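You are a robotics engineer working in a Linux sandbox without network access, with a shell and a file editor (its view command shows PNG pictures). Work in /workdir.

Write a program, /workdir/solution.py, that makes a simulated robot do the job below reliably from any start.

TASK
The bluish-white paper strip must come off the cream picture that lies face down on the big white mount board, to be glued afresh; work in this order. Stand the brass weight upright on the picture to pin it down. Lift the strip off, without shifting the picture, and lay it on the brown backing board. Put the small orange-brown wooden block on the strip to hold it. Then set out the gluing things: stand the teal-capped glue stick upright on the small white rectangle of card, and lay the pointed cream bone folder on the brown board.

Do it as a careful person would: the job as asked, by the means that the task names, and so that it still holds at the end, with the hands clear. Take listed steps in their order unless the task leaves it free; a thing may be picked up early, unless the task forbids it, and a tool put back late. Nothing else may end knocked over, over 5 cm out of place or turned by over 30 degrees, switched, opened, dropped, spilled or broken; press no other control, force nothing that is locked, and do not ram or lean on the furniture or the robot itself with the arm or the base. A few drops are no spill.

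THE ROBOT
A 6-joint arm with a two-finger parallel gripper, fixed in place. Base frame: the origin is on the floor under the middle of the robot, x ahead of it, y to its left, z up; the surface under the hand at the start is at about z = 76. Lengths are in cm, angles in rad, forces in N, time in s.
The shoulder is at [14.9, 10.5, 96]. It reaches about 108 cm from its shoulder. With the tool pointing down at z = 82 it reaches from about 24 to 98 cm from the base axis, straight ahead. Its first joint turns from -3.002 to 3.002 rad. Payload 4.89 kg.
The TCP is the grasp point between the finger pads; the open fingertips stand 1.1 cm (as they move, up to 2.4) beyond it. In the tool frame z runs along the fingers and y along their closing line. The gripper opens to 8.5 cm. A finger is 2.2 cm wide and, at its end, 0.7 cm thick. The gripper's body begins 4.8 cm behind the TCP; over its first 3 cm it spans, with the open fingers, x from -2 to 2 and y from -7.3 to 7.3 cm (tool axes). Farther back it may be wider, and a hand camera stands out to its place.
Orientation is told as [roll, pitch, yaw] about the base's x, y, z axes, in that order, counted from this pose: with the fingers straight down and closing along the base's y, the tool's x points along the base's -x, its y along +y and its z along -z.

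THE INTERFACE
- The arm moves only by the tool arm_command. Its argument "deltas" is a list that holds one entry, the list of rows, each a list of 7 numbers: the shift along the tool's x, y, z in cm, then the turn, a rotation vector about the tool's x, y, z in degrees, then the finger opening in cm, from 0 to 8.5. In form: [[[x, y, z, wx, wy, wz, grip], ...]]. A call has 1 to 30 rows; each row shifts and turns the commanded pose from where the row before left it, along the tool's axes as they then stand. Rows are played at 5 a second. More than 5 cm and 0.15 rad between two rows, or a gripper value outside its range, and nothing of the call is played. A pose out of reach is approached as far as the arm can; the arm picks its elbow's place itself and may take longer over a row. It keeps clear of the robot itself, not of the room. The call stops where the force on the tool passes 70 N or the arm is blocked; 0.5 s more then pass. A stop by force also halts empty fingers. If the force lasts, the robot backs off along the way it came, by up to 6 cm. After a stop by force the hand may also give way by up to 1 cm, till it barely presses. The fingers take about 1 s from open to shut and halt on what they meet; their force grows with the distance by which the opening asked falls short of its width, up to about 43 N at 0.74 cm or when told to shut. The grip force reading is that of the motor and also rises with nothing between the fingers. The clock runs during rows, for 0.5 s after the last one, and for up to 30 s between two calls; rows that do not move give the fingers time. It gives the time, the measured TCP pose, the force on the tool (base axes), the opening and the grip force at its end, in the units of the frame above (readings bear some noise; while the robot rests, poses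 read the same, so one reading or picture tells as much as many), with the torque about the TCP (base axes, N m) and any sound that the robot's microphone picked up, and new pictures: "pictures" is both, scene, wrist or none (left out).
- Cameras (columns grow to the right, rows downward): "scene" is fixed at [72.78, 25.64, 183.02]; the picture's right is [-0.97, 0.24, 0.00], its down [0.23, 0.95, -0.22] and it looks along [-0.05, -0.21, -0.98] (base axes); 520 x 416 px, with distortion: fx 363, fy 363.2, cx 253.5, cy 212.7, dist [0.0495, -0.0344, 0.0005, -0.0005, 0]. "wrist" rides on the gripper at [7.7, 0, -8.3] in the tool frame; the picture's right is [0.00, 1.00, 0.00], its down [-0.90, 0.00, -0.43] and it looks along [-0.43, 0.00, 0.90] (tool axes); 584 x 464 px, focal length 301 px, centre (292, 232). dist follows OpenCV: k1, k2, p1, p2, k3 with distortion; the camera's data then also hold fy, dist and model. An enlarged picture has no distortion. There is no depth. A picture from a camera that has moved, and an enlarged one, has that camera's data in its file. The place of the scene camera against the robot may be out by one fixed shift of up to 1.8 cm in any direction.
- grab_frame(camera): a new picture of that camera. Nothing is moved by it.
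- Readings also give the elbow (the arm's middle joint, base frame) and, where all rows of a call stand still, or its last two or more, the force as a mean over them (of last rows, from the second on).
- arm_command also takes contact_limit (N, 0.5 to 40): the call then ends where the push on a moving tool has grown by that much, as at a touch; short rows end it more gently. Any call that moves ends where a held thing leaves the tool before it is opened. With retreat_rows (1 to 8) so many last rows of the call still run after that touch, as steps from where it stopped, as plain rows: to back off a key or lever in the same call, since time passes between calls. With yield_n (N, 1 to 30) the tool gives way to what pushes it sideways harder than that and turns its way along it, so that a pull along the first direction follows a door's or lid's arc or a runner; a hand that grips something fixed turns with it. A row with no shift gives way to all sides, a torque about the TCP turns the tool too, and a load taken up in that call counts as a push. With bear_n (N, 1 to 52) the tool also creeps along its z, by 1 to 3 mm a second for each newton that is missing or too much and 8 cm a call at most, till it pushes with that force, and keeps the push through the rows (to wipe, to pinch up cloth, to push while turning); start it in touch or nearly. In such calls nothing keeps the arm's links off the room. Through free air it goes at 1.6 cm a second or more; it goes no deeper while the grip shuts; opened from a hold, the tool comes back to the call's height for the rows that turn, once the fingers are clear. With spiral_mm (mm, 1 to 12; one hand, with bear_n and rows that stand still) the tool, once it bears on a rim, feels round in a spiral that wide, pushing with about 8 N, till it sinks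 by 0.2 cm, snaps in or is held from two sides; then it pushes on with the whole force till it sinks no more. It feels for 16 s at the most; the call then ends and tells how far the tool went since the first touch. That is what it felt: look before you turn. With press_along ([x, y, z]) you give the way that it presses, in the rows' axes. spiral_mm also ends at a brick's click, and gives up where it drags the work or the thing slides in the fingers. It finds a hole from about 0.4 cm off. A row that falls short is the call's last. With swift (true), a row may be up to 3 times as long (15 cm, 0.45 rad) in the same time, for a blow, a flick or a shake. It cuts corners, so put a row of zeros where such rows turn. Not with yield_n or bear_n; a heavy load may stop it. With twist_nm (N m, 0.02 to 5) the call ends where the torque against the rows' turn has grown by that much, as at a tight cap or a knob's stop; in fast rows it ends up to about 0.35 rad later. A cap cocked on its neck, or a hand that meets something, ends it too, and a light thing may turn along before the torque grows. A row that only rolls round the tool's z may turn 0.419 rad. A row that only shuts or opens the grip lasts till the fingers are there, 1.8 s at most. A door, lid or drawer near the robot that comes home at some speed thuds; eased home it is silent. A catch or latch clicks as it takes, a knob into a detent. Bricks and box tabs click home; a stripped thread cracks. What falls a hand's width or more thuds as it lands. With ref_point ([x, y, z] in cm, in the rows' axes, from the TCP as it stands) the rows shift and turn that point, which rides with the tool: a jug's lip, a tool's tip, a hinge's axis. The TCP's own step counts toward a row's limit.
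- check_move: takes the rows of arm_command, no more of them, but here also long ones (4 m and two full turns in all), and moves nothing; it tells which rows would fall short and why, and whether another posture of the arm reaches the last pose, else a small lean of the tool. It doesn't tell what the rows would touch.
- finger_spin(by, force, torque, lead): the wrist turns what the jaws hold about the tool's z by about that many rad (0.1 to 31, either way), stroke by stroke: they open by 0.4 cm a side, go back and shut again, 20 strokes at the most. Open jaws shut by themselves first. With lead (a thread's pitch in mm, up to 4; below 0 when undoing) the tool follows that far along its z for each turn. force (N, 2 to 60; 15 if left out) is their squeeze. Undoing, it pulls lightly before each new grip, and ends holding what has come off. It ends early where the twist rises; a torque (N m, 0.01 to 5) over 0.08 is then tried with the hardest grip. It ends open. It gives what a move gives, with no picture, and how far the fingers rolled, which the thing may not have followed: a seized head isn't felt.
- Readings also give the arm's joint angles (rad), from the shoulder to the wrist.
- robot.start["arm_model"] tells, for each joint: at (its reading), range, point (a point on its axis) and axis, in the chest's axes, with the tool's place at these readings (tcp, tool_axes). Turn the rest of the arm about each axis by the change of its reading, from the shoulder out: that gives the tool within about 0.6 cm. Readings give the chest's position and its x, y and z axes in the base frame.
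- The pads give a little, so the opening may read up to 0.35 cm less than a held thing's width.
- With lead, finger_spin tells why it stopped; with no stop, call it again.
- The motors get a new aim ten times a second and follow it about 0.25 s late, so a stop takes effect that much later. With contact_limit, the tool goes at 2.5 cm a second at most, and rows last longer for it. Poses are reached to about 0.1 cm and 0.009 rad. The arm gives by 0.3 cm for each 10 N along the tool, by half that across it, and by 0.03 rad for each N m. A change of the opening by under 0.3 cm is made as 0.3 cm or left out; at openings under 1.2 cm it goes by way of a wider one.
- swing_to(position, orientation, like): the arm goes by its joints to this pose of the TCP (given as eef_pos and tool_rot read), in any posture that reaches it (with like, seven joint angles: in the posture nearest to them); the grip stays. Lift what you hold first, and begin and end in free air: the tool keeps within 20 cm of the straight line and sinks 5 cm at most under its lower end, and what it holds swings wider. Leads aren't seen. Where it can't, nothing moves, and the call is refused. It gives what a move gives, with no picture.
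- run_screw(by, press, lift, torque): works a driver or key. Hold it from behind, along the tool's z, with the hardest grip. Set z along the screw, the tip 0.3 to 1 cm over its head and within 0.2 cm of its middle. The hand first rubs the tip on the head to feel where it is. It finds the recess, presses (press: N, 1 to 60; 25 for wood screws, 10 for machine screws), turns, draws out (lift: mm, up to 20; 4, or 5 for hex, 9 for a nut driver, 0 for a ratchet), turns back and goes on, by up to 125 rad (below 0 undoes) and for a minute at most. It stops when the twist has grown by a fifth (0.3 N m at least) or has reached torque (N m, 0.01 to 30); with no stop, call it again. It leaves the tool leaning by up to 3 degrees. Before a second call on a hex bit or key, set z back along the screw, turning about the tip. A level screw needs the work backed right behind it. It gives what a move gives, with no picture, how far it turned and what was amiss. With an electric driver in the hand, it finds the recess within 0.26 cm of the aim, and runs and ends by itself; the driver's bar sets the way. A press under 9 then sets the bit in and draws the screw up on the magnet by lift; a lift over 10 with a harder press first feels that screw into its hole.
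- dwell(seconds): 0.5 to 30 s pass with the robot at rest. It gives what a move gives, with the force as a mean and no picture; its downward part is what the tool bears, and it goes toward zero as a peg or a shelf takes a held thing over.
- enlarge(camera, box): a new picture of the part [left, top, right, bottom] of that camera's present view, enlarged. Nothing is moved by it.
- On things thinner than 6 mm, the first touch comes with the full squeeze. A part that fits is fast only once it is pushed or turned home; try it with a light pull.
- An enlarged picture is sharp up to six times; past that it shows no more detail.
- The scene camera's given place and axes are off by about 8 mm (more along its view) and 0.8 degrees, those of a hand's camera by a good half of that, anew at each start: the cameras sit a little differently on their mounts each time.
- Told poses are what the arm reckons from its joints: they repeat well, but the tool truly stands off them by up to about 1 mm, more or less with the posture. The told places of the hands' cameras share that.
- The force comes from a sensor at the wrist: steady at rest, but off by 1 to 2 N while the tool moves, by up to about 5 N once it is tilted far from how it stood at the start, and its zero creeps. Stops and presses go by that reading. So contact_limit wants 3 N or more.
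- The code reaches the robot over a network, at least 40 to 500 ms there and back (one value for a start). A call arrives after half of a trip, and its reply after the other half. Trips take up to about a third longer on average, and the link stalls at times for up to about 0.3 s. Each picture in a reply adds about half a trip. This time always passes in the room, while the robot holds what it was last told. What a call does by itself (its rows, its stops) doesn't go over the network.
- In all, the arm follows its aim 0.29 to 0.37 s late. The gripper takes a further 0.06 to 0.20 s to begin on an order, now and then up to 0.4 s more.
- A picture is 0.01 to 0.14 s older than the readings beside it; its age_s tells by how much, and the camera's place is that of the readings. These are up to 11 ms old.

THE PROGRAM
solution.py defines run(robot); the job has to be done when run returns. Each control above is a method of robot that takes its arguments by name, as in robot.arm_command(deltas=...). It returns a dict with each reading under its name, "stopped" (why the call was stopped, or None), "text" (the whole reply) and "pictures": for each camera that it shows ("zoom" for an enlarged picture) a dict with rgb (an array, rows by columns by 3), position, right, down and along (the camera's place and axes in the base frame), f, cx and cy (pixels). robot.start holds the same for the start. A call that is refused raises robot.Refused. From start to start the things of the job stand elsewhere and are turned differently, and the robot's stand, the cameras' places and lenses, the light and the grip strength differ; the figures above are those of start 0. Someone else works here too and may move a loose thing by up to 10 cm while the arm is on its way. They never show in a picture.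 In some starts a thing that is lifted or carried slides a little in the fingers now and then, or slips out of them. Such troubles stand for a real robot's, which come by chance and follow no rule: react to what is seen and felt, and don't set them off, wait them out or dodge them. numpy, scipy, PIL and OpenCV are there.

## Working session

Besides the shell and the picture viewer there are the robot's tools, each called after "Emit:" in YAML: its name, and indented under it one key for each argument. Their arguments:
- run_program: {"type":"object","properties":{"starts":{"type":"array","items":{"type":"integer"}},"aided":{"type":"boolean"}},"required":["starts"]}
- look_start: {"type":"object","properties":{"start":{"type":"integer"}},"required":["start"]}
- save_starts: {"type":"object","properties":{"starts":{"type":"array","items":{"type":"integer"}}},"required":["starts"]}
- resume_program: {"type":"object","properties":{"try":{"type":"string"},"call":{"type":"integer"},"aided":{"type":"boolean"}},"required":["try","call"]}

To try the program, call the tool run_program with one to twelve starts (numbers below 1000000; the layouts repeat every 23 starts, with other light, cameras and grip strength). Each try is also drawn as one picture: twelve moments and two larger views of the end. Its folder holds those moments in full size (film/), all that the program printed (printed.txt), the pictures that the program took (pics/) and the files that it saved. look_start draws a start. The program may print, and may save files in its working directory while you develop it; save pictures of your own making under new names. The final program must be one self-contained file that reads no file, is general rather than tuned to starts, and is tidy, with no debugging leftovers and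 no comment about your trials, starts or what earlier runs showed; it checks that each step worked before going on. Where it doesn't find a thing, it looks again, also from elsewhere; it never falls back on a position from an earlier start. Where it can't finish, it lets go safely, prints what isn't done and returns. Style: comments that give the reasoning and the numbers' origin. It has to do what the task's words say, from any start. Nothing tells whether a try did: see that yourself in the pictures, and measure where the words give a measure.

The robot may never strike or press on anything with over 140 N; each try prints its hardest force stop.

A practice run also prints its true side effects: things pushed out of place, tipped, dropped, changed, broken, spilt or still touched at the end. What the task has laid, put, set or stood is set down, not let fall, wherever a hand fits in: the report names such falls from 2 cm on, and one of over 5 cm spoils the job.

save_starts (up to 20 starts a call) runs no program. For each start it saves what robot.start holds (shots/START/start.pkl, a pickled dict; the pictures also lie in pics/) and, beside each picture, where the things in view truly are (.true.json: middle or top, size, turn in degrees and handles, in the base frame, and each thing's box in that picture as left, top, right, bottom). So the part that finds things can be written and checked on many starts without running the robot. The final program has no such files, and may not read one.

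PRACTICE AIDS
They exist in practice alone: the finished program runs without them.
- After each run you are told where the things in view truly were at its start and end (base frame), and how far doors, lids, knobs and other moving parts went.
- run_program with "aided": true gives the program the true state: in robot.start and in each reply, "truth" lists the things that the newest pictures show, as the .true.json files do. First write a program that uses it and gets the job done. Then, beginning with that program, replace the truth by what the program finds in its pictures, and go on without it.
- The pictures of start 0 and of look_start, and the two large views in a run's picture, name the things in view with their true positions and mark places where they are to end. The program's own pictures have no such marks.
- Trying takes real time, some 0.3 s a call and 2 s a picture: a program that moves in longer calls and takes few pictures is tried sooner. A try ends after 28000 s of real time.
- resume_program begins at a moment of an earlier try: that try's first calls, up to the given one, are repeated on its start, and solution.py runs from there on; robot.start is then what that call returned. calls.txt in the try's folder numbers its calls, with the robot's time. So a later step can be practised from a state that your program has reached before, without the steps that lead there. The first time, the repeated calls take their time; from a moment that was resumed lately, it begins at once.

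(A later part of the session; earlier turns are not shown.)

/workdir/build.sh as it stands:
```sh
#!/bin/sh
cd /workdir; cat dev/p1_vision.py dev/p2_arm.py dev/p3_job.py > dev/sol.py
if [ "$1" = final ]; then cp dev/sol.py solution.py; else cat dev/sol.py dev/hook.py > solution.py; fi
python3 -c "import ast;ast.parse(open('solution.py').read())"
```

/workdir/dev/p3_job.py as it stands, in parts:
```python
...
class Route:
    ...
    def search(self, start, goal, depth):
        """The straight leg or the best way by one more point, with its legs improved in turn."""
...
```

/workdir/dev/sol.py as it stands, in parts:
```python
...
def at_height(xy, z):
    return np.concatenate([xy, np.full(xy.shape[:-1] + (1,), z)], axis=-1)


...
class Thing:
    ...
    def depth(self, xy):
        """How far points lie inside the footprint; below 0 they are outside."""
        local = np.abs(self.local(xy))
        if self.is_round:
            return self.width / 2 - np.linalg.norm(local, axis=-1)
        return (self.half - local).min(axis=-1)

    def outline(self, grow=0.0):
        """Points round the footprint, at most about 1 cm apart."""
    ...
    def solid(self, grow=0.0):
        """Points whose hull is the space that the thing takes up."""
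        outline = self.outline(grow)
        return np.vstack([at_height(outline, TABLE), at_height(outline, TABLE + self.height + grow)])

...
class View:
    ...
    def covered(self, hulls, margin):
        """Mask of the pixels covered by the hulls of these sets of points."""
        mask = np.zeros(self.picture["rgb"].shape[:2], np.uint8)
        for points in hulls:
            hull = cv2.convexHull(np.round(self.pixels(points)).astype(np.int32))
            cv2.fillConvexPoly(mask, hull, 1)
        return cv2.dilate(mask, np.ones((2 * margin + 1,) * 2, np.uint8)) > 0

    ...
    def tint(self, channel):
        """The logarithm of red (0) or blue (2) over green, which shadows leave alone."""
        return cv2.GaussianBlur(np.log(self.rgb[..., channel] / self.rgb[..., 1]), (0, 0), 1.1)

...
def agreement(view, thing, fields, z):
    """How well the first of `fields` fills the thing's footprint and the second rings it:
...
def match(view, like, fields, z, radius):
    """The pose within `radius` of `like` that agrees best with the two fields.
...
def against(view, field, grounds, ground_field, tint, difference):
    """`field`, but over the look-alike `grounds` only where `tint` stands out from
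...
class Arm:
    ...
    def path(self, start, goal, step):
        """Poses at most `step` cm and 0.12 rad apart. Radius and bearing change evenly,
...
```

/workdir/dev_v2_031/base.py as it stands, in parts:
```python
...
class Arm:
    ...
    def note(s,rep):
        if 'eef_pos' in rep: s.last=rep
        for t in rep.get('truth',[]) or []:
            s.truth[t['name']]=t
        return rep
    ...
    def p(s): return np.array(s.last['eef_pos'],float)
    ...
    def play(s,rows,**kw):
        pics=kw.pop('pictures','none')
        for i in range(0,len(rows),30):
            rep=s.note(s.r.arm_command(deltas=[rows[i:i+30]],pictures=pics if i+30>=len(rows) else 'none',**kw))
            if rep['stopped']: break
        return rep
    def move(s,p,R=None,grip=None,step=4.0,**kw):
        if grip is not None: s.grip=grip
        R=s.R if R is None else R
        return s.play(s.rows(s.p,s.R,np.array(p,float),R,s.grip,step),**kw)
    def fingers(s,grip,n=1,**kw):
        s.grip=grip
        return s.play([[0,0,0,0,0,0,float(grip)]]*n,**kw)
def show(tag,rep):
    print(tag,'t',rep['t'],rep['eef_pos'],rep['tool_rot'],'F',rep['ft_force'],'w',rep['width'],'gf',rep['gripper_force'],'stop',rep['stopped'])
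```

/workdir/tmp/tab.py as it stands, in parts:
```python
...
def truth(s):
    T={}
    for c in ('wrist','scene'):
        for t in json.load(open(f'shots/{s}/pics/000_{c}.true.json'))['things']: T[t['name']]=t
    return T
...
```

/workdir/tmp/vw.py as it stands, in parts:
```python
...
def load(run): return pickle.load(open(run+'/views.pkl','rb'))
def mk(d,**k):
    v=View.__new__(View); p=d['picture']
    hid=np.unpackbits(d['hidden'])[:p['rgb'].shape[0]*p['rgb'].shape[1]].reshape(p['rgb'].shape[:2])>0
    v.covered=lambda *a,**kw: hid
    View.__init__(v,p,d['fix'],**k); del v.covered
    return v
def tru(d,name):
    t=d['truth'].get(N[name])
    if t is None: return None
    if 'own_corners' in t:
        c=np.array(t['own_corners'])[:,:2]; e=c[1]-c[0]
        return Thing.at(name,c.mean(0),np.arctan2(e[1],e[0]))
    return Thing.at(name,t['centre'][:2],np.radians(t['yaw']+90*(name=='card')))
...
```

```bash
cd /workdir && ls runs | head -100 | tr '\n' ' '; ls runs/040_start5; grep -c . runs/040_start5/log.txt; grep -n '^put_block' runs/040_start5/log.txt | cat -A | head; sed -n 24,44p runs/040_start46/log.txt | cut -c1-200
```

```text
003_start0 004_start0 005_start0 006_start0 007_start0 008_start0 009_start0 012_start0 013_start1 013_start2 013_start3 013_start4 013_start5 013_start6 013_start7 013_start8 014_start1 015_start1 016_start1 017_start7 018_start2 019_start2 020_start1 020_start3 020_start5 020_start6 020_start7 020_start8 021_start3 022_start3 023_start3 023_start39 023_start48 023_start61 023_start66 023_start67 023_start7 023_start9 024_start66 025_start66 026_start10 026_start11 026_start12 026_start13 026_start14 026_start15 026_start66 026_start9 027_start11 028_start11 029_start0 029_start13 029_start14 029_start17 029_start18 029_start19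 029_start22 029_start4 029_start5 030_start19 031_start0 031_start11 031_start18 031_start19 031_start43 031_start44 031_start5 031_start9 032_start0 033_start0 034_start0 035_start0 036_start0 037_start0 038_start0 039_start0 040_start0 040_start14 040_start19 040_start23 040_start43 040_start46 040_start5 040_start7 calls.txt
film
film.png
log.txt
pics
printed.txt
solution.py
views.pkl
289
87:put_block$
   #19 t44 n6 [68.53, -2.29, 78.46] [0.0, -0.01, -1.3] F [-0.4, 0.1, 1.0] w 4.99 gf 32.8   
carry   mount 
  route 22 h 2 2 2 2 2 2 2 2 2 2 2 2 2 2 2 2 2 2 2 2 2 2
      T brass paper weight [88.3, -33.9, 79.7] -140.0 tilt 1
   #20 t50 n24 [88.37, -33.83, 80.01] [0.0, 0.0, -0.26] F [-0.5, 0.3, -2.9] w 4.99 gf 33.1   
  view 8 mount False strip(80.8,-27.5) e0.06
      T brass paper weight [88.4, -33.8, 79.4] -140.0 tilt 1
   #22 t52 n1 [88.48, -33.78, 79.68] [0.0, 0.0, -0.26] F [-0.3, -0.4, -3.2] w 4.99 gf 32.7 {'contact_limit': 6}  
      T brass paper weight [88.4, -33.8, 78.3] -140.0 tilt 1
   #23 t56 n30 [88.53, -33.82, 78.53] [0.0, 0.0, -0.26] F [-0.6, 0.4, -1.5] w 4.99 gf 32.8 {'contact_limit': 3} stopped in row 14: the force on the tool changed b 
   #24 t57 n1 [88.55, -33.83, 78.62] [0.0, 0.0, -0.26] F [0.0, 0.2, -2.8] w 4.99 gf 32.9   
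let_go 
      T brass paper weight [89.6, -33.8, 78.2] -130.0 tilt 0
      picture moved [[96.3, -41.0, 76.3], [79.1, -13.2, 76.2]]
      T strip [80.8, -27.5, 76.2] [[84.2, -42.1, 76.3], [77.5, -12.8, 76.2]] top 76.3 1.0
   #25 t60 n6 [88.58, -33.78, 78.73] [0.0, 0.0, -0.26] F [0.7, 1.4, 0.3] w 5.47 gf 0.6   
   #26 t62 n2 [88.47, -33.83, 78.73] [0.0, 0.0, -0.26] F [0.2, -0.4, 0.4] w 6.77 gf 0.0   
   #27 t64 n3 [88.54, -33.83, 84.03] [0.0, 0.0, -0.26] F [-0.7, -0.3, -0.1] w 6.77 gf 0.0   
   #28 t65 n2 [88.46, -33.88, 90.4] [0.0, 0.0, -0.26] F [-0.1, 0.2, -0.2] w 6.77 gf 0.1   
   #29 t67 n4 [87.41, -26.88, 101.03] [0.0, 0.0, -0.32] F [0.1, -0.1, 0.6] w 8.52 gf 0.0   
  view 9 mount True folder(66.3,-33.6) e0.01|mount(87.5,-26.8) e0.10|strip(80.9,-27.5) e0.12|weight(89.5,-33.8) e0.20
```

```bash
cd /workdir && cat > tmp/stripmove.py <<'EOF'
import glob,re,sys
for f in sorted(glob.glob(sys.argv[1] if len(sys.argv)>1 else 'runs/0[2-9]*_start*/log.txt')):
    L=[l.rstrip() for l in open(f)]
    if 'put_block' not in L: continue
    a=L.index('put_block')
    b=next((i for i in range(a,len(L)) if L[i].startswith('stand_glue')),len(L))
    prev=[l for l in L[:a] if 'T strip' in l]
    if not prev: continue
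    mv=[(i,l) for i,l in enumerate(L[a:b],a) if 'T strip' in l]
    touches=[l for l in L[a:b] if "'contact_limit': 3" in l and re.search('gf [1-9]\d',l)]
    if mv:
        print(f[5:-8], prev[-1].strip()[:80])
        for i,l in mv: print('     ',l.strip()[:80],'|',next(x for x in L[i:] if x.strip().startswith('#')).strip()[:100])
    else: print(f[5:-8],'-', [re.search(r'\] (\[.*?\] F \[.*?\])',t).group(1) for t in touches])
EOF
python3 tmp/stripmove.py 2>&1| cut -c1-230
```

```text
/workdir/tmp/stripmove.py:10: SyntaxWarning: invalid escape sequence '\d'
  touches=[l for l in L[a:b] if "'contact_limit': 3" in l and re.search('gf [1-9]\d',l)]
020_start1 T strip [94.3, 17.2, 76.4] [[95.7, 3.3, 76.4], [92.9, 31.2, 76.3]] top 77.9 1.0
      T strip [93.5, 16.9, 76.4] [[95.7, 3.1, 76.4], [91.5, 30.8, 76.3]] top 78.0 0.96 | #71 t163 n30 [93.7, 9.26, 78.94] [0.0, 0.0, 1.5] F [-0.1, 0.3, 0.7] w 2.0 gf 44.0 {'contact_limit': 
      T strip [93.4, 16.9, 76.4] [[95.7, 3.1, 76.4], [91.3, 30.7, 76.3]] top 78.0 0.97 | #72 t165 n6 [93.69, 9.26, 78.95] [0.0, 0.0, 1.5] F [-0.3, 0.1, 0.0] w 2.4 gf 0.0
020_start3 - []
020_start5 T strip [91.4, 21.8, 76.4] [[88.5, 8.1, 76.4], [94.4, 35.4, 76.3]] top 77.9 1.0
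      T strip [91.9, 21.5, 76.4] [[88.9, 7.9, 76.4], [94.3, 35.2, 76.3]] top 78.0 1.0 | #71 t166 n6 [88.84, 14.54, 78.99] [0.0, -0.17, 1.2] F [-0.6, 0.1, 1.1] w 2.39 gf 0.2
020_start6 - ['[-0.0, 0.0, -2.39] F [0.8, -0.1, 0.7]']
020_start8 - ['[0.0, 0.01, -1.68] F [0.9, 0.6, 0.9]']
023_start3 - ['[0.0, -0.0, 1.39] F [-0.3, 0.1, 0.6]']
023_start39 - ['[0.0, 0.0, 1.4] F [0.7, 0.3, 1.6]']
023_start48 - ['[-0.0, 0.0, 1.52] F [-0.7, 0.2, 0.5]']
023_start61 - ['[0.0, 0.0, 0.02] F [0.1, -0.1, 0.5]']
023_start67 - ['[0.0, 0.0, 1.84] F [1.0, -0.2, 0.3]']
023_start7 - ['[0.0, 0.0, 1.72] F [-0.3, 0.1, 1.4]']
026_start10 - ['[-0.0, 0.0, 1.58] F [0.0, 0.1, 1.0]']
026_start11 - ['[0.01, 0.0, 1.42] F [0.2, -1.0, -0.4]']
026_start12 - ['[-0.0, 0.0, 1.58] F [-0.5, -0.1, 1.0]']
026_start13 - ['[-0.0, -0.0, -1.28] F [0.2, -0.7, 0.9]']
026_start14 - []
026_start15 - ['[0.0, -0.0, 0.01] F [0.4, 0.4, 0.8]']
026_start66 - ['[0.0, 0.0, 1.35] F [0.2, 0.1, 0.6]']
026_start9 T strip [98.0, 34.5, 76.7] [[103.0, 20.6, 76.4], [93.3, 48.5, 76.4]] top 77.3 1.
      T strip [99.5, 34.3, 76.7] [[102.3, 20.3, 76.4], [98.1, 48.9, 76.3]] top 77.7 1. | #81 t190 n6 [99.11, 27.46, 79.08] [0.0, -0.35, 0.95] F [-0.4, -2.0, 1.5] w 2.45 gf 0.0
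      T strip [98.5, 34.1, 76.7] [[104.0, 21.1, 76.8], [94.3, 48.1, 76.4]] top 77.5 1. | #82 t192 n2 [99.11, 27.46, 79.08] [0.0, -0.35, 0.95] F [-0.5, -1.9, 1.3] w 3.85 gf 0.1
      T strip [98.6, 34.4, 76.7] [[103.2, 20.9, 77.0], [95.2, 48.7, 76.3]] top 77.4 1. | #83 t193 n3 [99.06, 27.52, 83.96] [0.0, -0.35, 0.95] F [-0.3, -1.4, 0.6] w 3.85 gf 0.1
029_start0 - ['[0.0, 0.17, 1.37] F [-0.6, -0.2, 0.6]']
029_start13 - ['[-0.0, -0.0, -1.29] F [0.4, 0.6, 0.7]']
029_start14 - ['[-0.0, -0.0, -0.29] F [0.8, -0.5, 1.4]']
029_start17 - ['[0.0, 0.0, 1.52] F [0.9, 0.1, 0.2]']
029_start18 - ['[0.0, -0.0, 1.28] F [0.8, -0.9, 1.6]']
029_start19 T strip [77.8, 7.8, 76.5] [[65.5, 15.8, 76.4], [90.4, 0.5, 76.3]] top 77.5 1.0
      T strip [78.8, 9.6, 76.4] [[65.8, 16.4, 76.4], [92.1, 3.6, 76.3]] top 77.5 1.0 | #71 t162 n30 [72.45, 12.24, 78.95] [-0.0, -0.01, -0.7] F [-0.2, 0.1, 0.7] w 2.01 gf 33.0 {'contact_l
      T strip [78.7, 9.4, 76.4] [[65.6, 16.1, 76.4], [92.0, 3.5, 76.3]] top 77.5 1.0 | #88 t190 n6 [73.12, 11.4, 78.87] [-0.0, 0.0, -0.7] F [0.0, 0.4, 0.1] w 2.01 gf 32.8
      T strip [77.6, 8.0, 76.4] [[64.9, 15.2, 76.4], [90.7, 1.6, 76.3]] top 77.6 1.0 | #92 t197 n30 [73.84, 12.8, 78.86] [0.0, 0.0, -0.6] F [0.0, 0.3, 0.5] w 2.01 gf 32.4 {'contact_limit'
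      T strip [76.9, 7.1, 76.4] [[64.3, 14.6, 76.4], [89.9, 0.5, 76.3]] top 77.6 1.0 | #93 t200 n6 [73.84, 12.8, 78.86] [0.0, 0.0, -0.6] F [0.0, 0.3, -0.3] w 2.41 gf 0.1
      T strip [77.0, 7.2, 76.5] [[64.5, 14.8, 76.4], [89.9, 0.4, 76.3]] top 77.6 1.0 | #114 t236 n6 [71.79, 10.03, 78.89] [0.0, -0.0, -0.61] F [-0.2, 0.5, 0.0] w 2.41 gf 0.2
029_start22 - ['[0.0, -0.0, -1.56] F [0.2, -0.2, 0.5]']
029_start4 - ['[0.0, 0.0, -1.87] F [0.1, 0.6, 0.5]']
029_start5 - ['[-0.0, -0.17, 1.19] F [-0.1, -0.5, 1.5]']
031_start0 T strip [90.1, 25.9, 76.5] [[89.3, 12.0, 76.4], [91.0, 39.8, 76.3]] top 77.9 1.0
      T strip [90.3, 25.9, 76.4] [[89.2, 12.0, 76.4], [91.4, 39.8, 76.3]] top 77.6 1.0 | #75 t157 n6 [89.17, 21.75, 78.95] [-0.0, 0.18, 1.33] F [0.1, -0.8, 0.1] w 2.39 gf 0.0
031_start11 - ['[0.0, -0.0, 1.42] F [0.4, -0.8, 0.0]']
031_start18 T strip [90.6, 27.5, 76.4] [[88.8, 13.1, 76.4], [91.8, 41.8, 76.3]] top 77.6 1.0
      T strip [90.5, 27.5, 76.4] [[89.7, 13.1, 76.4], [90.4, 41.9, 76.3]] top 77.7 1.0 | #69 t153 n30 [88.85, 20.32, 78.87] [0.0, -0.0, 1.3] F [0.4, -1.5, 1.0] w 2.0 gf 42.5 {'contact_limit
031_start19 T strip [77.2, 8.0, 76.4] [[65.3, 15.4, 76.4], [89.2, 0.8, 76.3]] top 77.9 1.0
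      T strip [77.3, 7.8, 76.4] [[64.9, 14.4, 76.4], [89.6, 1.1, 76.3]] top 78.0 1.0 | #86 t184 n30 [72.24, 12.07, 78.96] [-0.0, 0.0, -0.72] F [-0.4, 0.1, 0.7] w 2.01 gf 30.4 {'contact_li
031_start43 - ['[0.0, -0.01, 1.35] F [0.2, -0.2, 0.9]']
031_start44 - ['[-0.0, -0.0, -1.29] F [1.5, -1.0, 0.5]']
031_start5 - ['[-0.0, -0.17, 1.21] F [-0.1, -0.5, 1.2]']
031_start9 - ['[-0.0, -0.35, 0.93] F [-0.4, -1.0, 2.3]']
040_start0 - ['[0.0, 0.18, -1.8] F [0.6, 0.1, -0.5]']
040_start14 - ['[-0.0, -0.17, -0.28] F [0.7, -0.3, 1.5]']
040_start19 - ['[-0.0, 0.0, -0.72] F [-0.1, 0.5, 0.1]']
040_start23 T strip [90.3, 28.1, 76.5] [[89.4, 13.3, 76.4], [91.3, 42.8, 76.3]] top 77.2 1.0
      T strip [91.2, 28.1, 76.4] [[91.9, 13.3, 76.4], [90.5, 42.9, 76.3]] top 77.2 1.0 | #107 t215 n30 [88.81, 21.1, 78.79] [0.0, 0.0, 1.34] F [0.4, -1.0, 0.6] w 1.99 gf 26.6 {'contact_limi
040_start43 - ['[-0.0, 0.0, 1.39] F [0.1, -0.6, 1.0]']
040_start46 - ['[-0.0, 0.17, 1.35] F [0.1, 0.2, 1.5]']
040_start5 T strip [91.7, 23.4, 76.4] [[88.3, 9.8, 76.4], [94.8, 37.1, 76.3]] top 77.9 1.0
      T strip [93.7, 23.2, 76.4] [[92.1, 9.3, 76.4], [94.5, 37.0, 76.3]] top 78.0 1.0 | #87 t183 n30 [93.65, 27.91, 79.1] [0.0, -0.17, 1.17] F [0.0, -0.2, 1.8] w 2.0 gf 41.4 {'contact_limi
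      T strip [98.1, 23.6, 76.4] [[102.3, 10.3, 76.4], [93.4, 36.7, 76.3]] top 78.0 1. | #88 t186 n6 [93.64, 27.92, 79.11] [0.0, -0.17, 1.17] F [0.2, -0.1, 1.1] w 2.39 gf 0.0
040_start7 - ['[0.0, -0.0, 1.74] F [-0.6, 0.0, 1.0]']
```

```bash
cd /workdir && cat > tmp/relmove.py <<'EOF'
import glob,re,sys,numpy as np
name=sys.argv[1]
for f in sorted(glob.glob(sys.argv[2] if len(sys.argv)>2 else 'runs/0[2-9]*_start*/log.txt')):
    L=[l.rstrip() for l in open(f)]
    last=None; held=False
    for i,l in enumerate(L):
        m=re.match(r'\s+T %s (\[.*?\]) (\S+)'%name,l)
        if m: last=(np.array(eval(m.group(1))),float(m.group(2)),i)
        if l.startswith('let_go') and last and i-last[2]<6 and not L[i-1].startswith('abandon'):
            new=last
            for x in L[i:i+9]:
                m=re.match(r'\s+T %s (\[.*?\]) (\S+)'%name,x)
                if m: new=(np.array(eval(m.group(1))),float(m.group(2)))
            prev=L[i-1].strip()
            print(f[5:-8], np.round(new[0]-last[0],1), new[1]-last[1], 'PIC' if any('picture moved' in x for x in L[i-4:i+9]) else '', prev[prev.index('['):][:85])
EOF
python3 tmp/relmove.py 'brass paper weight'; grep -n '#2[0-9] ' runs/040_start46/calls.txt | head -3; sed -n 20,28p runs/040_start46/calls.txt | cut -c1-200
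```

```text
020_start1 [0. 0. 0.] 0.0  [87.43, -26.84, 79.32] [0.0, -0.0, -0.52] F [0.0, 0.0, -1.3] w 4.93 gf 42.7 {'contact
020_start3 [0. 0. 0.] 0.0 PIC [87.41, -21.87, 78.51] [-0.0, 0.0, -0.52] F [0.3, -0.8, -2.1] w 5.0 gf 35.5 {'contact
020_start5 [0. 0. 0.] 0.0  [87.44, -21.79, 78.54] [0.0, 0.0, -0.26] F [0.5, 0.3, -0.7] w 4.96 gf 41.0 {'contact_
020_start6 [0. 0. 0.] 0.0  [56.33, -25.25, 78.63] [0.0, 0.0, -0.52] F [1.1, -0.5, -3.1] w 4.96 gf 41.3 {'contact
020_start7 [0. 0. 0.] 0.0  [87.43, -26.91, 78.55] [-0.0, 0.0, -0.26] F [-0.2, -0.6, -2.3] w 4.98 gf 38.6 {'conta
020_start8 [0. 0. 0.] 0.0  [56.99, -18.49, 78.52] [0.0, 0.0, -0.53] F [0.5, 0.7, -2.7] w 4.97 gf 32.4 {'contact_
023_start3 [0. 0. 0.] 0.0  [88.04, -21.74, 78.63] [0.0, 0.0, 0.0] F [0.3, -0.5, -2.7] w 5.0 gf 36.1
023_start39 [0. 0. 0.] 0.0  [73.45, -18.9, 80.5] [0.0, 0.0, -0.48] F [0.0, -0.1, -1.1] w 0.0 gf 17.4
023_start39 [0. 0. 0.] 0.0  [83.03, -22.72, 80.01] [0.0, 0.0, -0.42] F [0.1, 0.4, -0.5] w 0.0 gf 17.7
023_start39 [-0.1  0.  -0.3] 0.0  [92.28, -26.9, 79.27] [0.0, 0.0, -0.26] F [0.5, -0.1, -3.6] w 4.91 gf 21.7
023_start48 [ 0.   0.  -0.1] -1.0  [92.99, -21.7, 78.6] [0.0, -0.0, -0.26] F [-0.2, 0.4, -2.9] w 4.95 gf 22.5
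023_start61 [0. 0. 0.] 0.0  [38.28, 47.07, 78.55] [-0.0, -0.01, 1.04] F [0.2, 0.6, -3.3] w 4.97 gf 31.5
023_start67 [ 0.   0.  -0.1] -1.0  [87.41, -21.81, 78.68] [0.0, 0.0, -0.26] F [0.1, 0.0, -3.7] w 4.96 gf 30.4
023_start7 [0. 0. 0.] 0.0  [87.44, -26.93, 78.59] [0.0, 0.0, -0.26] F [-0.5, -0.2, -3.3] w 4.98 gf 38.7
026_start10 [0. 0. 0.] 0.0  [88.12, -26.83, 78.63] [0.0, 0.0, -0.26] F [-0.2, -0.1, -3.4] w 4.98 gf 20.9
026_start11 [ 0.   0.  -0.1] 0.0  [88.11, -26.75, 78.73] [-0.0, -0.0, -0.26] F [0.2, -0.2, -3.9] w 4.95 gf 27.1
026_start12 [ 0.   0.  -0.1] 1.0  [92.23, -21.89, 78.71] [-0.0, 0.0, -0.26] F [0.3, 0.7, -2.8] w 4.97 gf 26.6
026_start13 [ 0.1  0.1 -0.3] 0.0  [87.61, -26.81, 78.76] [0.0, 0.0, -0.26] F [0.1, 0.5, -3.7] w 4.91 gf 33.2
026_start14 [ 0.   0.  -0.2] 1.0  [92.36, -26.02, 78.69] [-0.0, 0.0, -0.26] F [0.1, 0.2, -3.3] w 5.0 gf 34.9
026_start15 [ 0.   0.  -0.1] 0.0  [38.3, 47.0, 78.68] [-0.0, 0.0, 1.05] F [0.1, 0.0, -3.5] w 4.99 gf 21.0
026_start66 [ 0.   0.  -0.1] -1.0  [88.26, -26.91, 78.64] [0.0, 0.0, -0.26] F [0.4, 0.0, -2.8] w 4.97 gf 22.6
026_start9 [ 0.   0.  -0.1] -1.0  [92.53, -21.83, 78.72] [-0.01, -0.0, -0.27] F [0.0, -0.1, -3.8] w 4.95 gf 24.7
029_start0 [ 0.   0.  -0.1] 1.0  [88.09, -26.86, 78.72] [0.0, -0.0, -0.27] F [-0.1, 0.3, -3.3] w 4.96 gf 41.3
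029_start13 [0. 0. 0.] 0.0  [87.59, -26.88, 78.6] [-0.0, 0.0, -0.26] F [0.8, 0.4, -3.7] w 4.91 gf 33.5
029_start14 [0. 0. 0.] 0.0  [92.31, -25.99, 78.63] [0.0, 0.0, -0.26] F [-0.3, -0.5, -3.4] w 5.0 gf 34.9
029_start17 [ 0.   0.  -0.1] 0.0  [92.38, -26.78, 78.73] [-0.0, 0.0, -0.26] F [0.2, 0.1, -3.1] w 5.0 gf 26.3
029_start18 [ 0.   0.  -0.1] 0.0  [88.13, -21.66, 78.7] [-0.0, 0.0, -0.26] F [0.1, -0.3, -3.0] w 4.99 gf 41.8
029_start19 [0. 0. 0.] 0.0  [38.89, 41.34, 78.62] [-0.0, 0.0, 1.05] F [-0.1, 0.1, -3.6] w 5.02 gf 32.8
029_start22 [-0.1  0.1 -0.1] 0.0  [47.03, -28.21, 78.6] [0.0, 0.0, -0.78] F [0.2, -0.3, -3.8] w 4.95 gf 27.5
029_start4 [ 0.   0.  -0.1] 0.0  [51.83, -23.26, 78.77] [-0.0, -0.0, -0.26] F [0.1, 0.2, -3.5] w 5.01 gf 25.7
029_start5 [0. 0. 0.] 0.0  [70.33, -15.14, 80.49] [0.0, -0.0, -0.26] F [-0.3, -0.1, 0.9] w 0.0 gf 30.1
029_start5 [0. 0. 0.] 0.0  [87.43, -21.79, 78.75] [-0.0, 0.0, -0.26] F [-0.1, -0.3, -2.9] w 4.96 gf 39.6
031_start0 [ 0.   0.  -0.1] 0.0  [87.15, -19.88, 78.59] [-0.01, 0.01, -0.26] F [0.7, 0.8, -3.1] w 5.0 gf 41.7
031_start11 [ 0.   0.  -0.1] 1.0  [87.13, -19.81, 78.76] [0.0, 0.0, -0.26] F [-0.7, 0.1, -4.1] w 4.95 gf 27.2
031_start18 [ 0.   0.  -0.1] -1.0  [87.2, -14.71, 78.68] [-0.0, 0.0, 0.0] F [0.3, -0.5, -4.0] w 4.99 gf 41.8
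031_start19 [ 0.   0.  -0.1] 2.0  [44.6, 37.2, 78.72] [0.0, 0.0, 0.79] F [0.0, 0.8, -3.7] w 4.95 gf 32.0
031_start43 [ 0.   0.  -0.1] -1.0  [87.14, -19.95, 78.73] [-0.0, 0.0, -0.26] F [0.1, -0.2, -3.1] w 4.97 gf 33.2
031_start44 [ 0.   0.1 -0.1] -1.0  [87.06, -14.71, 78.63] [-0.0, 0.0, -0.0] F [0.7, -0.2, -3.9] w 4.95 gf 36.9
031_start5 [ 0.   0.  -0.2] 0.0  [87.06, -14.74, 78.75] [0.0, 0.0, 0.0] F [0.1, 0.2, -3.1] w 4.91 gf 41.2
031_start9 [ 0.   0.1 -0.2] 0.0  [92.34, -14.95, 78.58] [0.0, 0.0, 0.0] F [-0.3, -0.3, -3.4] w 4.92 gf 24.6
040_start0 [0. 0. 0.] 0.0  [71.18, -9.12, 80.13] [0.0, -0.0, -1.31] F [-0.2, 0.2, 0.2] w 0.0 gf 34.5
040_start0 [ 0.   0.  -0.1] 1.0  [88.33, -33.87, 78.6] [0.0, -0.0, -0.26] F [-0.5, 0.4, -3.3] w 4.96 gf 41.7
040_start14 [0. 0. 0.] 0.0  [92.34, -25.03, 78.68] [-0.01, -0.0, -0.27] F [0.3, -0.1, -3.3] w 5.0 gf 35.4
040_start19 [ 0.   0.  -0.1] 0.0  [33.73, 46.14, 78.69] [-0.0, -0.0, 1.05] F [0.0, 0.1, -3.1] w 5.02 gf 32.1
040_start23 [0. 0. 0.] 0.0  [69.06, -24.21, 80.61] [0.01, 0.0, -0.87] F [0.3, -0.8, 0.2] w 0.0 gf 21.8
040_start23 [ 0.   0.  -0.1] 0.0  [88.36, -33.79, 78.63] [-0.0, 0.0, -0.26] F [0.4, -0.9, -3.8] w 5.0 gf 26.1
040_start43 [ 0.   0.  -0.1] -1.0  [88.52, -33.93, 79.13] [0.0, 0.0, -0.52] F [0.1, 0.0, -3.2] w 4.91 gf 33.4
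040_start46 [ 1.2  0.  -0.1] 10.0 PIC [88.55, -33.83, 78.62] [0.0, 0.0, -0.26] F [0.0, 0.2, -2.8] w 4.99 gf 32.9
040_start5 [0. 0. 0.] 0.0  [88.52, -28.71, 79.06] [-0.0, 0.0, -0.53] F [0.5, 0.2, -3.0] w 4.91 gf 41.3
040_start7 [0. 0. 0.] 0.0  [88.52, -33.85, 78.59] [-0.01, 0.0, -0.52] F [-0.3, -0.1, -2.5] w 5.02 gf 38.6
20 50.3 s arm_command
21 50.6 s grab_frame
22 52.5 s arm_command
23 56.2 s arm_command
24 57.4 s arm_command
25 60.4 s arm_command
26 62.2 s arm_command
27 63.8 s arm_command
28 65.2 s arm_command
```

```bash
cd /workdir && cat > tmp/dz.py <<'EOF'
import glob,re,sys,numpy as np
step,nxt=sys.argv[1],sys.argv[2]
out=[]
for f in sorted(glob.glob('runs/0[2-9]*_start*/log.txt')):
    L=[l.rstrip() for l in open(f)]
    if step not in L: continue
    a=L.index(step); b=next((i for i in range(a+1,len(L)) if L[i].startswith(nxt)),len(L))
    z=lambda l: eval(re.search(r'\[.*?\]',l).group(0))[2]
    g=None
    for i in range(a,b):
        if L[i].startswith('carry'): g=z(next(x for x in L[i::-1] if x.strip().startswith('#')))
        if g and "'contact_limit': 3" in L[i] and re.search(r'gf [1-9]\d',L[i]): out.append((round(z(L[i])-g,2),f[5:-8])); g=None
print(sorted(out))
EOF
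python3 tmp/dz.py put_block stand_glue
cat > dev/e18.py <<'EOF'
def st(a):
    s=a.truth["picture's paper strip"]; b=a.truth['pine offcut']
    return s['own_corners'][::2], b['centre'], b['tilt']
def run(robot):
    a=Arm(robot); a.grip=0.0; a.note(robot.grab_frame(camera='wrist')); print(a.p, st(a))
    r=a.move(np.r_[a.p[:2],78.72+0.55],step=0.1,contact_limit=3); show('down',r); a.note(robot.grab_frame(camera='wrist')); print(st(a))
    r=a.play([[0]*6+[g] for g in (1.6,1.6,2.0,2.0,2.4,2.4)]); a.note(robot.grab_frame(camera='wrist')); print(st(a))
    r=a.fingers(3.8,2); a.move(a.p+(0,0,5)); a.note(robot.grab_frame(camera='wrist')); print(st(a))
EOF
cat dev/base.py dev/e18.py > solution.py
```

```text
[(-0.03, '040_start23'), (-0.02, '040_start5'), (-0.01, '029_start19'), (0.02, '029_start19'), (0.29, '031_start43'), (0.29, '040_start0'), (0.29, '040_start43'), (0.3, '020_start8'), (0.3, '026_start10'), (0.3, '026_start15'), (0.3, '029_start0'), (0.3, '029_start4'), (0.31, '023_start67'), (0.31, '026_start12'), (0.31, '029_start17'), (0.31, '040_start23'), (0.32, '020_start5'), (0.32, '031_start44'), (0.32, '031_start9'), (0.33, '023_start61'), (0.33, '023_start7'), (0.33, '026_start66'), (0.33, '026_start9'), (0.33, '031_start0'), (0.33, '040_start19'), (0.33, '040_start7'), (0.34, '023_start3'), (0.34, '026_start11'), (0.34, '029_start5'), (0.34, '040_start14'), (0.35, '029_start14'), (0.35, '029_start19'), (0.35, '029_start22'), (0.36, '029_start13'), (0.36, '031_start11'), (0.36, '031_start18'), (0.36, '031_start19'), (0.36, '040_start46'), (0.38, '040_start5'), (0.42, '023_start48'), (0.47, '020_start1'), (0.51, '029_start18'), (0.6, '026_start13'), (0.61, '023_start39'), (0.75, '031_start5'), (0.82, '020_start6')]
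```

Emit:
resume_program:
  try: "040_start5"
  call: 86
  aided: true

```text
start 5: the program ran to its end; ended at 190 s after 8 calls; force stops 0; side effects: none; picture: runs/041_start5/film.png
truly, at the start (base frame, cm): brass paper weight middle [63.4, -3.5, 78.2], turned 99.0 degrees; watercolour picture middle [87.5, -22.0, 76.1], its own corners [[96.3, -35.8, 76.2], [95.2, -7.6, 76.2], [78.8, -8.2, 76.2], [79.9, -36.5, 76.2]], 100% lying open; picture's paper strip middle [80.7, -22.5, 76.2], its own corners [[84.2, -37.1, 76.3], [81.9, -7.5, 76.3], [77.2, -7.8, 76.2], [79.5, -37.5, 76.2]], 100% lying open; brown backing board middle [91.9, 24.2, 76.1], turned -112.0 degrees; pine offcut middle [59.2, -12.7, 76.7], turned 177.0 degrees; glue stick middle [60.8, -21.4, 80.8], turned -75.0 degrees; mount board offcut middle [55.3, -31.5, 76.1], turned 131.0 degrees; bone folder middle [71.9, -34.3, 76.3], turned 86.0 degrees
truly, at the end (base frame, cm): brass paper weight middle [88.5, -28.7, 78.2], turned 69.0 degrees; watercolour picture middle [87.5, -22.0, 76.1], its own corners [[96.3, -35.8, 76.2], [95.2, -7.6, 76.2], [78.8, -8.2, 76.2], [79.9, -36.5, 76.2]], 100% lying open; picture's paper strip middle [91.8, 23.5, 76.4], its own corners [[88.4, 9.9, 76.4], [99.2, 35.3, 76.4], [94.8, 37.1, 76.3], [84.2, 11.8, 76.3]], 100% lying open; brown backing board middle [91.9, 24.2, 76.1], turned -112.0 degrees; pine offcut middle [94.4, 29.8, 77.0], turned -113.0 degrees; glue stick middle [60.8, -21.4, 80.8], turned -75.0 degrees; mount board offcut middle [55.3, -31.5, 76.1], turned 131.0 degrees; bone folder middle [71.9, -34.3, 76.3], turned 86.0 degrees; near turn button middle [70.9, 28.3, 79.2], turned to 0.0 degrees (shut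 0.0, open 90.0); filler sheet middle [58.5, 27.1, 78.5], its own corners [[68.0, 11.6, 78.5], [68.0, 42.6, 78.5], [49.0, 42.6, 78.5], [49.0, 11.6, 78.5]], 100% lying open; white window mat middle [58.5, 27.1, 78.4], turned 90.0 degrees; pine picture frame middle [58.5, 27.1, 77.5], turned 90.0 degrees; left turn button middle [59.7, 8.1, 79.2], turned to 0.0 degrees (shut 0.0, open 90.0); right turn button middle [57.3, 46.1, 79.2], turned to 0.0 degrees (shut 0.0, open 90.0)
truly, parts that move: left turn button turns from 0 (shut) to 90 (open) degrees: 0 at the start, 0 to 0 on the way, 0 at the end; near turn button turns from 0 (shut) to 90 (open) degrees: 0 at the start, 0 to 0 on the way, 0 at the end; far turn button turns from 0 (shut) to 90 (open) degrees: 0 at the start, 0 to 0 on the way, 0 at the end; right turn button turns from 0 (shut) to 90 (open) degrees: 0 at the start, 0 to 0 on the way, 0 at the end
[93.67 27.9  79.99] ([[88.4, 9.9, 76.4], [94.8, 37.1, 76.3]], [94.4, 29.8, 77.9], 0)
down t 182.6 [93.64, 27.91, 79.22] [0.003, -0.173, 1.174] F [0.2, 0.0, 0.9] w 2.0 gf 41.5 stop None
([[88.4, 9.9, 76.4], [94.8, 37.1, 76.3]], [94.4, 29.8, 77.1], 0)
([[88.4, 9.9, 76.4], [94.8, 37.1, 76.3]], [94.4, 29.8, 77.0], 0)
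([[88.4, 9.9, 76.4], [94.8, 37.1, 76.3]], [94.4, 29.8, 77.0], 0)
```

```bash
cd /workdir && ./build.sh && cat tmp/show.py tmp/vw.py; grep -n 'view 6[5-9]\|view 7[0-2]' runs/040_start23/log.txt | cut -c1-200; python3 tmp/show.py tmp/a.png 040_start23:30:block 040_start23:68:block
```

```text
import sys; sys.path.insert(0,'/workdir/tmp')
from vw import *
def known_of(d): return {n:Thing(**t) for n,t in d['known'].items()}
def panel(run,i,name):
    d=load(run)[i]; v=mk(d,table_colour=d['colour']); kn=known_of(d); th=kn.get(name) or tru(d,name)
    img=d['picture']['rgb'][...,::-1].copy()
    if name=='glue': f=v.teal; z=TABLE+th.height; txt='gone %s'%is_gone(v,th,kn,13)
    else:
        fields,z=look_of(v,th,kn); f=fields[0]; txt='%.2f %.2f'%agreement(v,th,fields,z)
    g=np.repeat((np.nan_to_num(f,nan=0.5)*255).astype(np.uint8)[...,None],3,2); g[v.hidden]=(g[v.hidden]*0.5+(0,60,0)).astype(np.uint8)
    for im in (img,g):
        for p in v.pixels(at_height(th.outline(),z)): cv2.circle(im,tuple(np.round(p).astype(int)),2,(0,0,255),-1)
        t=tru(d,name)
        if t is not None:
            for p in v.pixels(at_height(t.outline(),z)): cv2.circle(im,tuple(np.round(p).astype(int)),1,(255,0,0),-1)
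    cv2.putText(img,'%s v%d %s %s'%(run[-10:],i,name,txt),(5,20),0,0.6,(0,255,255),2)
    return np.hstack([img,g])
if __name__=='__main__':
    out=sys.argv[1]; ps=[]
    for a in sys.argv[2:]:
        r,i,n=a.split(':'); ps.append(panel('runs/'+r,int(i),n))
    if len(ps)>2:
        if len(ps)%2: ps.append(ps[0]*0)
        im=np.vstack([np.hstack(ps[k:k+2]) for k in range(0,len(ps),2)]); im=cv2.resize(im,None,fx=0.72,fy=0.72,interpolation=cv2.INTER_AREA)
    else: im=np.vstack(ps)
    cv2.imwrite(out,im)
import sys,pickle,glob; sys.path.insert(0,'/workdir/dev')
import numpy as np, cv2
from sol import *
N={'board':'brown backing board','card':'mount board offcut','weight':'brass paper weight','block':'pine offcut','glue':'glue stick','folder':'bone folder','mount':'white mount board','strip':"picture's paper strip"}
def load(run): return pickle.load(open(run+'/views.pkl','rb'))
def mk(d,**k):
    v=View.__new__(View); p=d['picture']
    hid=np.unpackbits(d['hidden'])[:p['rgb'].shape[0]*p['rgb'].shape[1]].reshape(p['rgb'].shape[:2])>0
    v.covered=lambda *a,**kw: hid
    View.__init__(v,p,d['fix'],**k); del v.covered
    return v
def tru(d,name):
    t=d['truth'].get(N[name])
    if t is None: return None
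    if 'own_corners' in t:
        c=np.array(t['own_corners'])[:,:2]; e=c[1]-c[0]
        return Thing.at(name,c.mean(0),np.arctan2(e[1],e[0]))
    return Thing.at(name,t['centre'][:2],np.radians(t['yaw']+90*(name=='card')))
def job_at(run,i):
    """A Job in the state that it had at view i (no robot)."""
    d=load(run)[i]; st=pickle.loads(d['state'])
    start=pickle.load(open('/workdir/shots/%d/start.pkl'%(int(run.split('start')[1])%23),'rb'))
    class R: pass
    r=R(); r.start=start
    j=Job(r)
    j.fix=st['fix']; j.table_colour=st['table_colour']; j.known={n:Thing(**t) for n,t in st['known'].items()}
    j.held=st['held']; j.load=st['load']; j.set_down=st['set_down']; j.ridge=st['ridge'] and Thing(**st['ridge'])
    j.middle=d['middle']; j.clutter=Clutter(d['middle']); sh=j.clutter.taken.shape
    j.clutter.taken=np.unpackbits(d['taken'])[:sh[0]*sh[1]].reshape(sh); j.clutter.seen=np.unpackbits(d['seenmap'])[:sh[0]*sh[1]].reshape(sh)>0
    return j
298:  view 65 board False 
309:  view 66 board True board(88.3,28.6) e0.25|folder(81.1,30.2) e0.02|strip(91.1,28.1) e0.05
312:  view 67 mount True mount(87.4,-26.9) e0.10|weight(88.2,-33.7) e0.21
316:  view 68 block False board(88.3,28.5) e0.27|folder(81.1,30.2) e0.03|strip(91.1,28.0) e0.06
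318:  view 69 block False board(88.4,28.5) e0.19|folder(81.0,30.3) e0.13|strip(91.1,28.1) e0.05
320:  view 70 block True block(90.5,21.5) e0.13|board(88.4,28.6) e0.15|folder(81.1,30.1) e0.08|strip(91.1,28.0) e0.10
323:  view 71 card True card(51.2,-33.9) e0.05|glue(51.3,-33.8) e0.07
```

View /workdir/tmp/a.png

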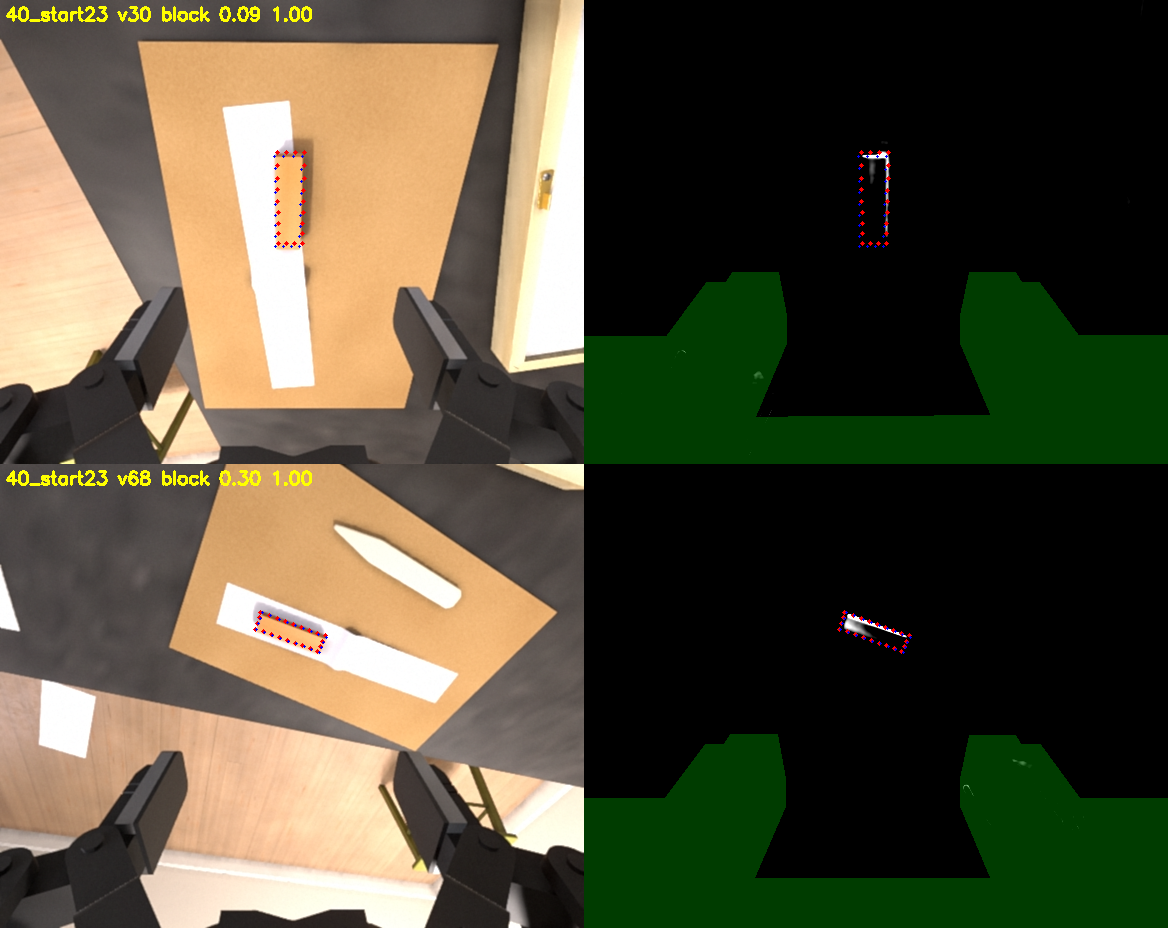

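```bash
cd /workdir && cat > tmp/blockcol.py <<'EOF'
import sys; sys.path.insert(0,'/workdir/tmp')
from vw import *
import os
for run in sorted(glob.glob('runs/0[2-9]*_start*')):
    if not os.path.exists(run+'/views.pkl'): continue
    try: V=load(run)
    except Exception: continue
    n=0
    for i,d in list(enumerate(V))[::-1]:
        if d.get('picture') is None or 'colour' not in d or d['held']: continue
        b,bo=tru(d,'block'),tru(d,'board')
        if b is None or bo is None or bo.depth(b.xy)<0: continue
        v=mk(d,table_colour=d['colour'])
        m=v.covered([at_height(b.outline(-0.4),77.7)],0)&~v.hidden
        if m.sum()<150: continue
        o=v.covered([at_height(bo.outline(-1),76.3)],0)&~v.hidden&(v.warm>0.9)&~v.covered([b.solid(1)],0)
        rgb=d['picture']['rgb'].astype(float)
        cb,co=np.median(rgb[m],0),np.median(rgb[o],0)
        t0,t2=v.tint(0),v.tint(2)
        print(run[5:],i,cb,co,'dR %.3f dB %.3f'%(np.median(t0[m])-np.median(t0[o]),np.median(t2[m])-np.median(t2[o])),'board spread R %.3f B %.3f'%(np.percentile(t0[o],97)-np.median(t0[o]),np.percentile(t2[o],3)-np.median(t2[o])))
        break
EOF
python3 tmp/blockcol.py
```

```text
020_start1 42 [200. 133.  72.] [168. 129.  82.] dR 0.142 dB -0.151 board spread R 0.017 B -0.017
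020_start5 20 [242. 160.  86.] [203. 154.  97.] dR 0.141 dB -0.147 board spread R 0.017 B -0.018
020_start6 42 [255. 148.  67.] [225. 145.  80.] dR 0.098 dB -0.196 board spread R 0.019 B -0.022
020_start8 32 [200. 133.  69.] [167. 130.  83.] dR 0.156 dB -0.195 board spread R 0.018 B -0.017
023_start3 34 [152. 101.  58.] [123.  93.  60.] dR 0.135 dB -0.119 board spread R 0.017 B -0.023
023_start39 46 [170. 107.  55.] [140. 102.  62.] dR 0.146 dB -0.148 board spread R 0.015 B -0.023
023_start48 44 [194. 129.  69.] [161. 122.  75.] dR 0.134 dB -0.131 board spread R 0.018 B -0.015
023_start61 39 [150. 101.  55.] [114.  89.  57.] dR 0.145 dB -0.170 board spread R 0.033 B -0.041
023_start67 33 [219. 145.  86.] [209. 150.  91.] dR 0.094 dB -0.016 board spread R 0.022 B -0.029
023_start7 35 [182. 117.  61.] [154. 113.  68.] dR 0.136 dB -0.127 board spread R 0.017 B -0.018
026_start10 32 [231. 148.  76.] [201. 144.  83.] dR 0.107 dB -0.114 board spread R 0.015 B -0.026
026_start11 33 [209. 131.  73.] [170. 123.  80.] dR 0.139 dB -0.149 board spread R 0.020 B -0.020
026_start12 33 [225. 144.  84.] [186. 135.  89.] dR 0.126 dB -0.109 board spread R 0.016 B -0.013
026_start13 42 [212. 133.  71.] [180. 128.  74.] dR 0.111 dB -0.070 board spread R 0.024 B -0.023
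026_start15 34 [193. 126.  63.] [148. 110.  66.] dR 0.124 dB -0.175 board spread R 0.021 B -0.028
026_start66 37 [230. 145.  73.] [194. 142.  85.] dR 0.134 dB -0.146 board spread R 0.027 B -0.026
026_start9 35 [225. 153.  90.] [197. 155. 103.] dR 0.140 dB -0.127 board spread R 0.019 B -0.015
029_start0 50 [182. 116.  60.] [152. 112.  68.] dR 0.143 dB -0.161 board spread R 0.018 B -0.017
029_start13 52 [219. 134.  67.] [189. 134.  78.] dR 0.134 dB -0.140 board spread R 0.023 B -0.022
029_start14 43 [161. 103.  56.] [133.  97.  59.] dR 0.128 dB -0.121 board spread R 0.020 B -0.018
029_start17 45 [189. 119.  61.] [158. 115.  69.] dR 0.139 dB -0.148 board spread R 0.017 B -0.020
029_start18 72 [231. 153.  80.] [196. 148.  91.] dR 0.132 dB -0.141 board spread R 0.014 B -0.019
029_start19 61 [170. 107.  52.] [142. 104.  61.] dR 0.148 dB -0.175 board spread R 0.016 B -0.017
029_start22 44 [199. 145.  82.] [169. 143.  97.] dR 0.152 dB -0.177 board spread R 0.017 B -0.014
029_start4 47 [188. 122.  66.] [154. 113.  68.] dR 0.092 dB -0.023 board spread R 0.021 B -0.019
029_start5 26 [214.  144.5  85. ] [177. 134.  84.] dR 0.116 dB -0.049 board spread R 0.017 B -0.018
031_start0 43 [195. 125.  65.] [162. 120.  73.] dR 0.141 dB -0.160 board spread R 0.018 B -0.016
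031_start11 48 [218. 137.  77.] [177. 127.  83.] dR 0.139 dB -0.150 board spread R 0.020 B -0.020
031_start18 47 [217. 143.  75.] [184. 139.  85.] dR 0.133 dB -0.142 board spread R 0.014 B -0.019
031_start19 50 [174. 110.  53.] [148. 109.  63.] dR 0.150 dB -0.175 board spread R 0.016 B -0.017
031_start43 59 [203. 117.  55.] [170. 113.  62.] dR 0.138 dB -0.149 board spread R 0.018 B -0.016
031_start44 41 [205. 135.  72.] [173. 130.  81.] dR 0.127 dB -0.131 board spread R 0.014 B -0.021
031_start5 56 [213. 143.  84.] [176. 134.  83.] dR 0.117 dB -0.057 board spread R 0.017 B -0.019
031_start9 56 [211. 144.  82.] [175. 137.  91.] dR 0.138 dB -0.142 board spread R 0.019 B -0.017
040_start0 53 [173. 112.  61.] [142. 105.  63.] dR 0.128 dB -0.092 board spread R 0.020 B -0.018
040_start14 43 [169. 108.  60.] [137. 100.  62.] dR 0.131 dB -0.098 board spread R 0.021 B -0.017
040_start19 46 [172. 107.  50.] [144. 106.  62.] dR 0.156 dB -0.200 board spread R 0.016 B -0.017
040_start23 70 [243. 159.  89.] [201. 152.  98.] dR 0.140 dB -0.138 board spread R 0.014 B -0.016
040_start43 47 [194. 112.  52.] [162. 107.  59.] dR 0.138 dB -0.154 board spread R 0.019 B -0.017
040_start46 47 [209. 135.  73.] [172. 128.  79.] dR 0.135 dB -0.139 board spread R 0.015 B -0.016
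040_start5 62 [204. 134.  71.] [172. 131.  81.] dR 0.145 dB -0.160 board spread R 0.017 B -0.018
040_start7 45 [186. 120.  63.] [158. 116.  70.] dR 0.134 dB -0.126 board spread R 0.017 B -0.018
```

```bash
cd /workdir && cat > tmp/blockcmp.py <<'EOF'
import sys; sys.path.insert(0,'/workdir/tmp')
from vw import *
import os
rows=[]
for run in sorted(glob.glob('runs/0[2-9]*_start*')):
    if not os.path.exists(run+'/views.pkl'): continue
    try: V=load(run)
    except Exception: continue
    for i,d in list(enumerate(V)):
        if d.get('picture') is None or 'colour' not in d or d['held']: continue
        b,bo=tru(d,'block'),tru(d,'board')
        if b is None or bo is None or bo.depth(b.xy)<0: continue
        if np.linalg.norm(np.array(d['picture']['position'][:2])-b.xy)>28: continue
        v=mk(d,table_colour=d['colour'])
        r=[]
        for t,df in ((v.tint(0),0.1),(v.tint(0)-v.tint(2),0.16),(v.tint(0)-v.tint(2),0.13)):
            f=against(v,v.orange,[bo],v.warm,t,df)
            s,sh=agreement(v,b,(f,1-f),76.7); 
            # best false response on the rest of the board
            g=f*~v.covered([b.solid(1)],0)*v.covered([bo.solid(0)],0); m=match(v,b,(g,1-g),76.7,13); r+=[s,agreement(v,m,(g,1-g),76.7)[0]]
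        if sh>0.45: rows.append((run[5:],i,*np.round(r,2)))
R=np.array([r[2:] for r in rows],float); print(len(R),'min',R.min(0),'p5',np.percentile(R,5,axis=0),'median',np.median(R,0),'max',R.max(0))
for r in rows:
    if min(r[2],r[4])<0.7 or max(r[3],r[5],r[7])>0.3: print(r[0],r[1],*r[2:])
EOF
python3 tmp/blockcmp.py
```

```text
191 min [ 0.         -1.          0.20999999 -1.          0.25999999 -1.        ] p5 [ 0.57499999 -1.          0.565      -1.          0.625      -1.        ] median [0.92 0.   0.87 0.   0.88 0.  ] max [1.         0.06       0.97000003 0.31       0.98000002 0.56999999]
020_start6 32 0.07 0.0 0.62 0.0 0.65 0.0
026_start10 20 0.64 0.0 0.63 0.0 0.71 0.01
026_start15 24 0.87 -0.01 0.91 -0.01 0.9 0.39
026_start9 21 0.57 0.0 0.56 0.0 0.56 0.0
026_start9 29 0.59 0.0 0.58 0.0 0.57 0.0
026_start9 35 0.59 0.0 0.56 0.0 0.55 0.0
029_start18 68 0.92 0.0 0.57 0.0 0.74 0.0
031_start43 56 0.79 -0.01 0.8 0.27 0.8 0.52
031_start43 57 0.86 0.06 0.88 0.31 0.87 0.57
040_start14 23 0.71 0.0 0.68 0.0 0.69 0.0
040_start14 43 0.72 0.0 0.68 0.0 0.68 0.0
040_start23 30 0.0 0.0 0.33 0.0 0.38 -0.0
040_start23 31 0.22 0.0 0.55 0.0 0.61 0.0
040_start23 32 0.02 0.0 0.4 0.0 0.44 0.0
040_start23 34 0.58 0.0 0.7 0.0 0.75 0.0
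040_start23 56 0.2 0.0 0.42 0.0 0.49 0.0
040_start23 60 0.29 0.0 0.56 0.0 0.64 0.0
040_start23 66 0.19 0.0 0.42 0.0 0.49 0.0
040_start23 68 0.29 0.0 0.36 0.0 0.44 0.0
040_start23 69 0.0 0.0 0.21 0.0 0.26 0.0
```

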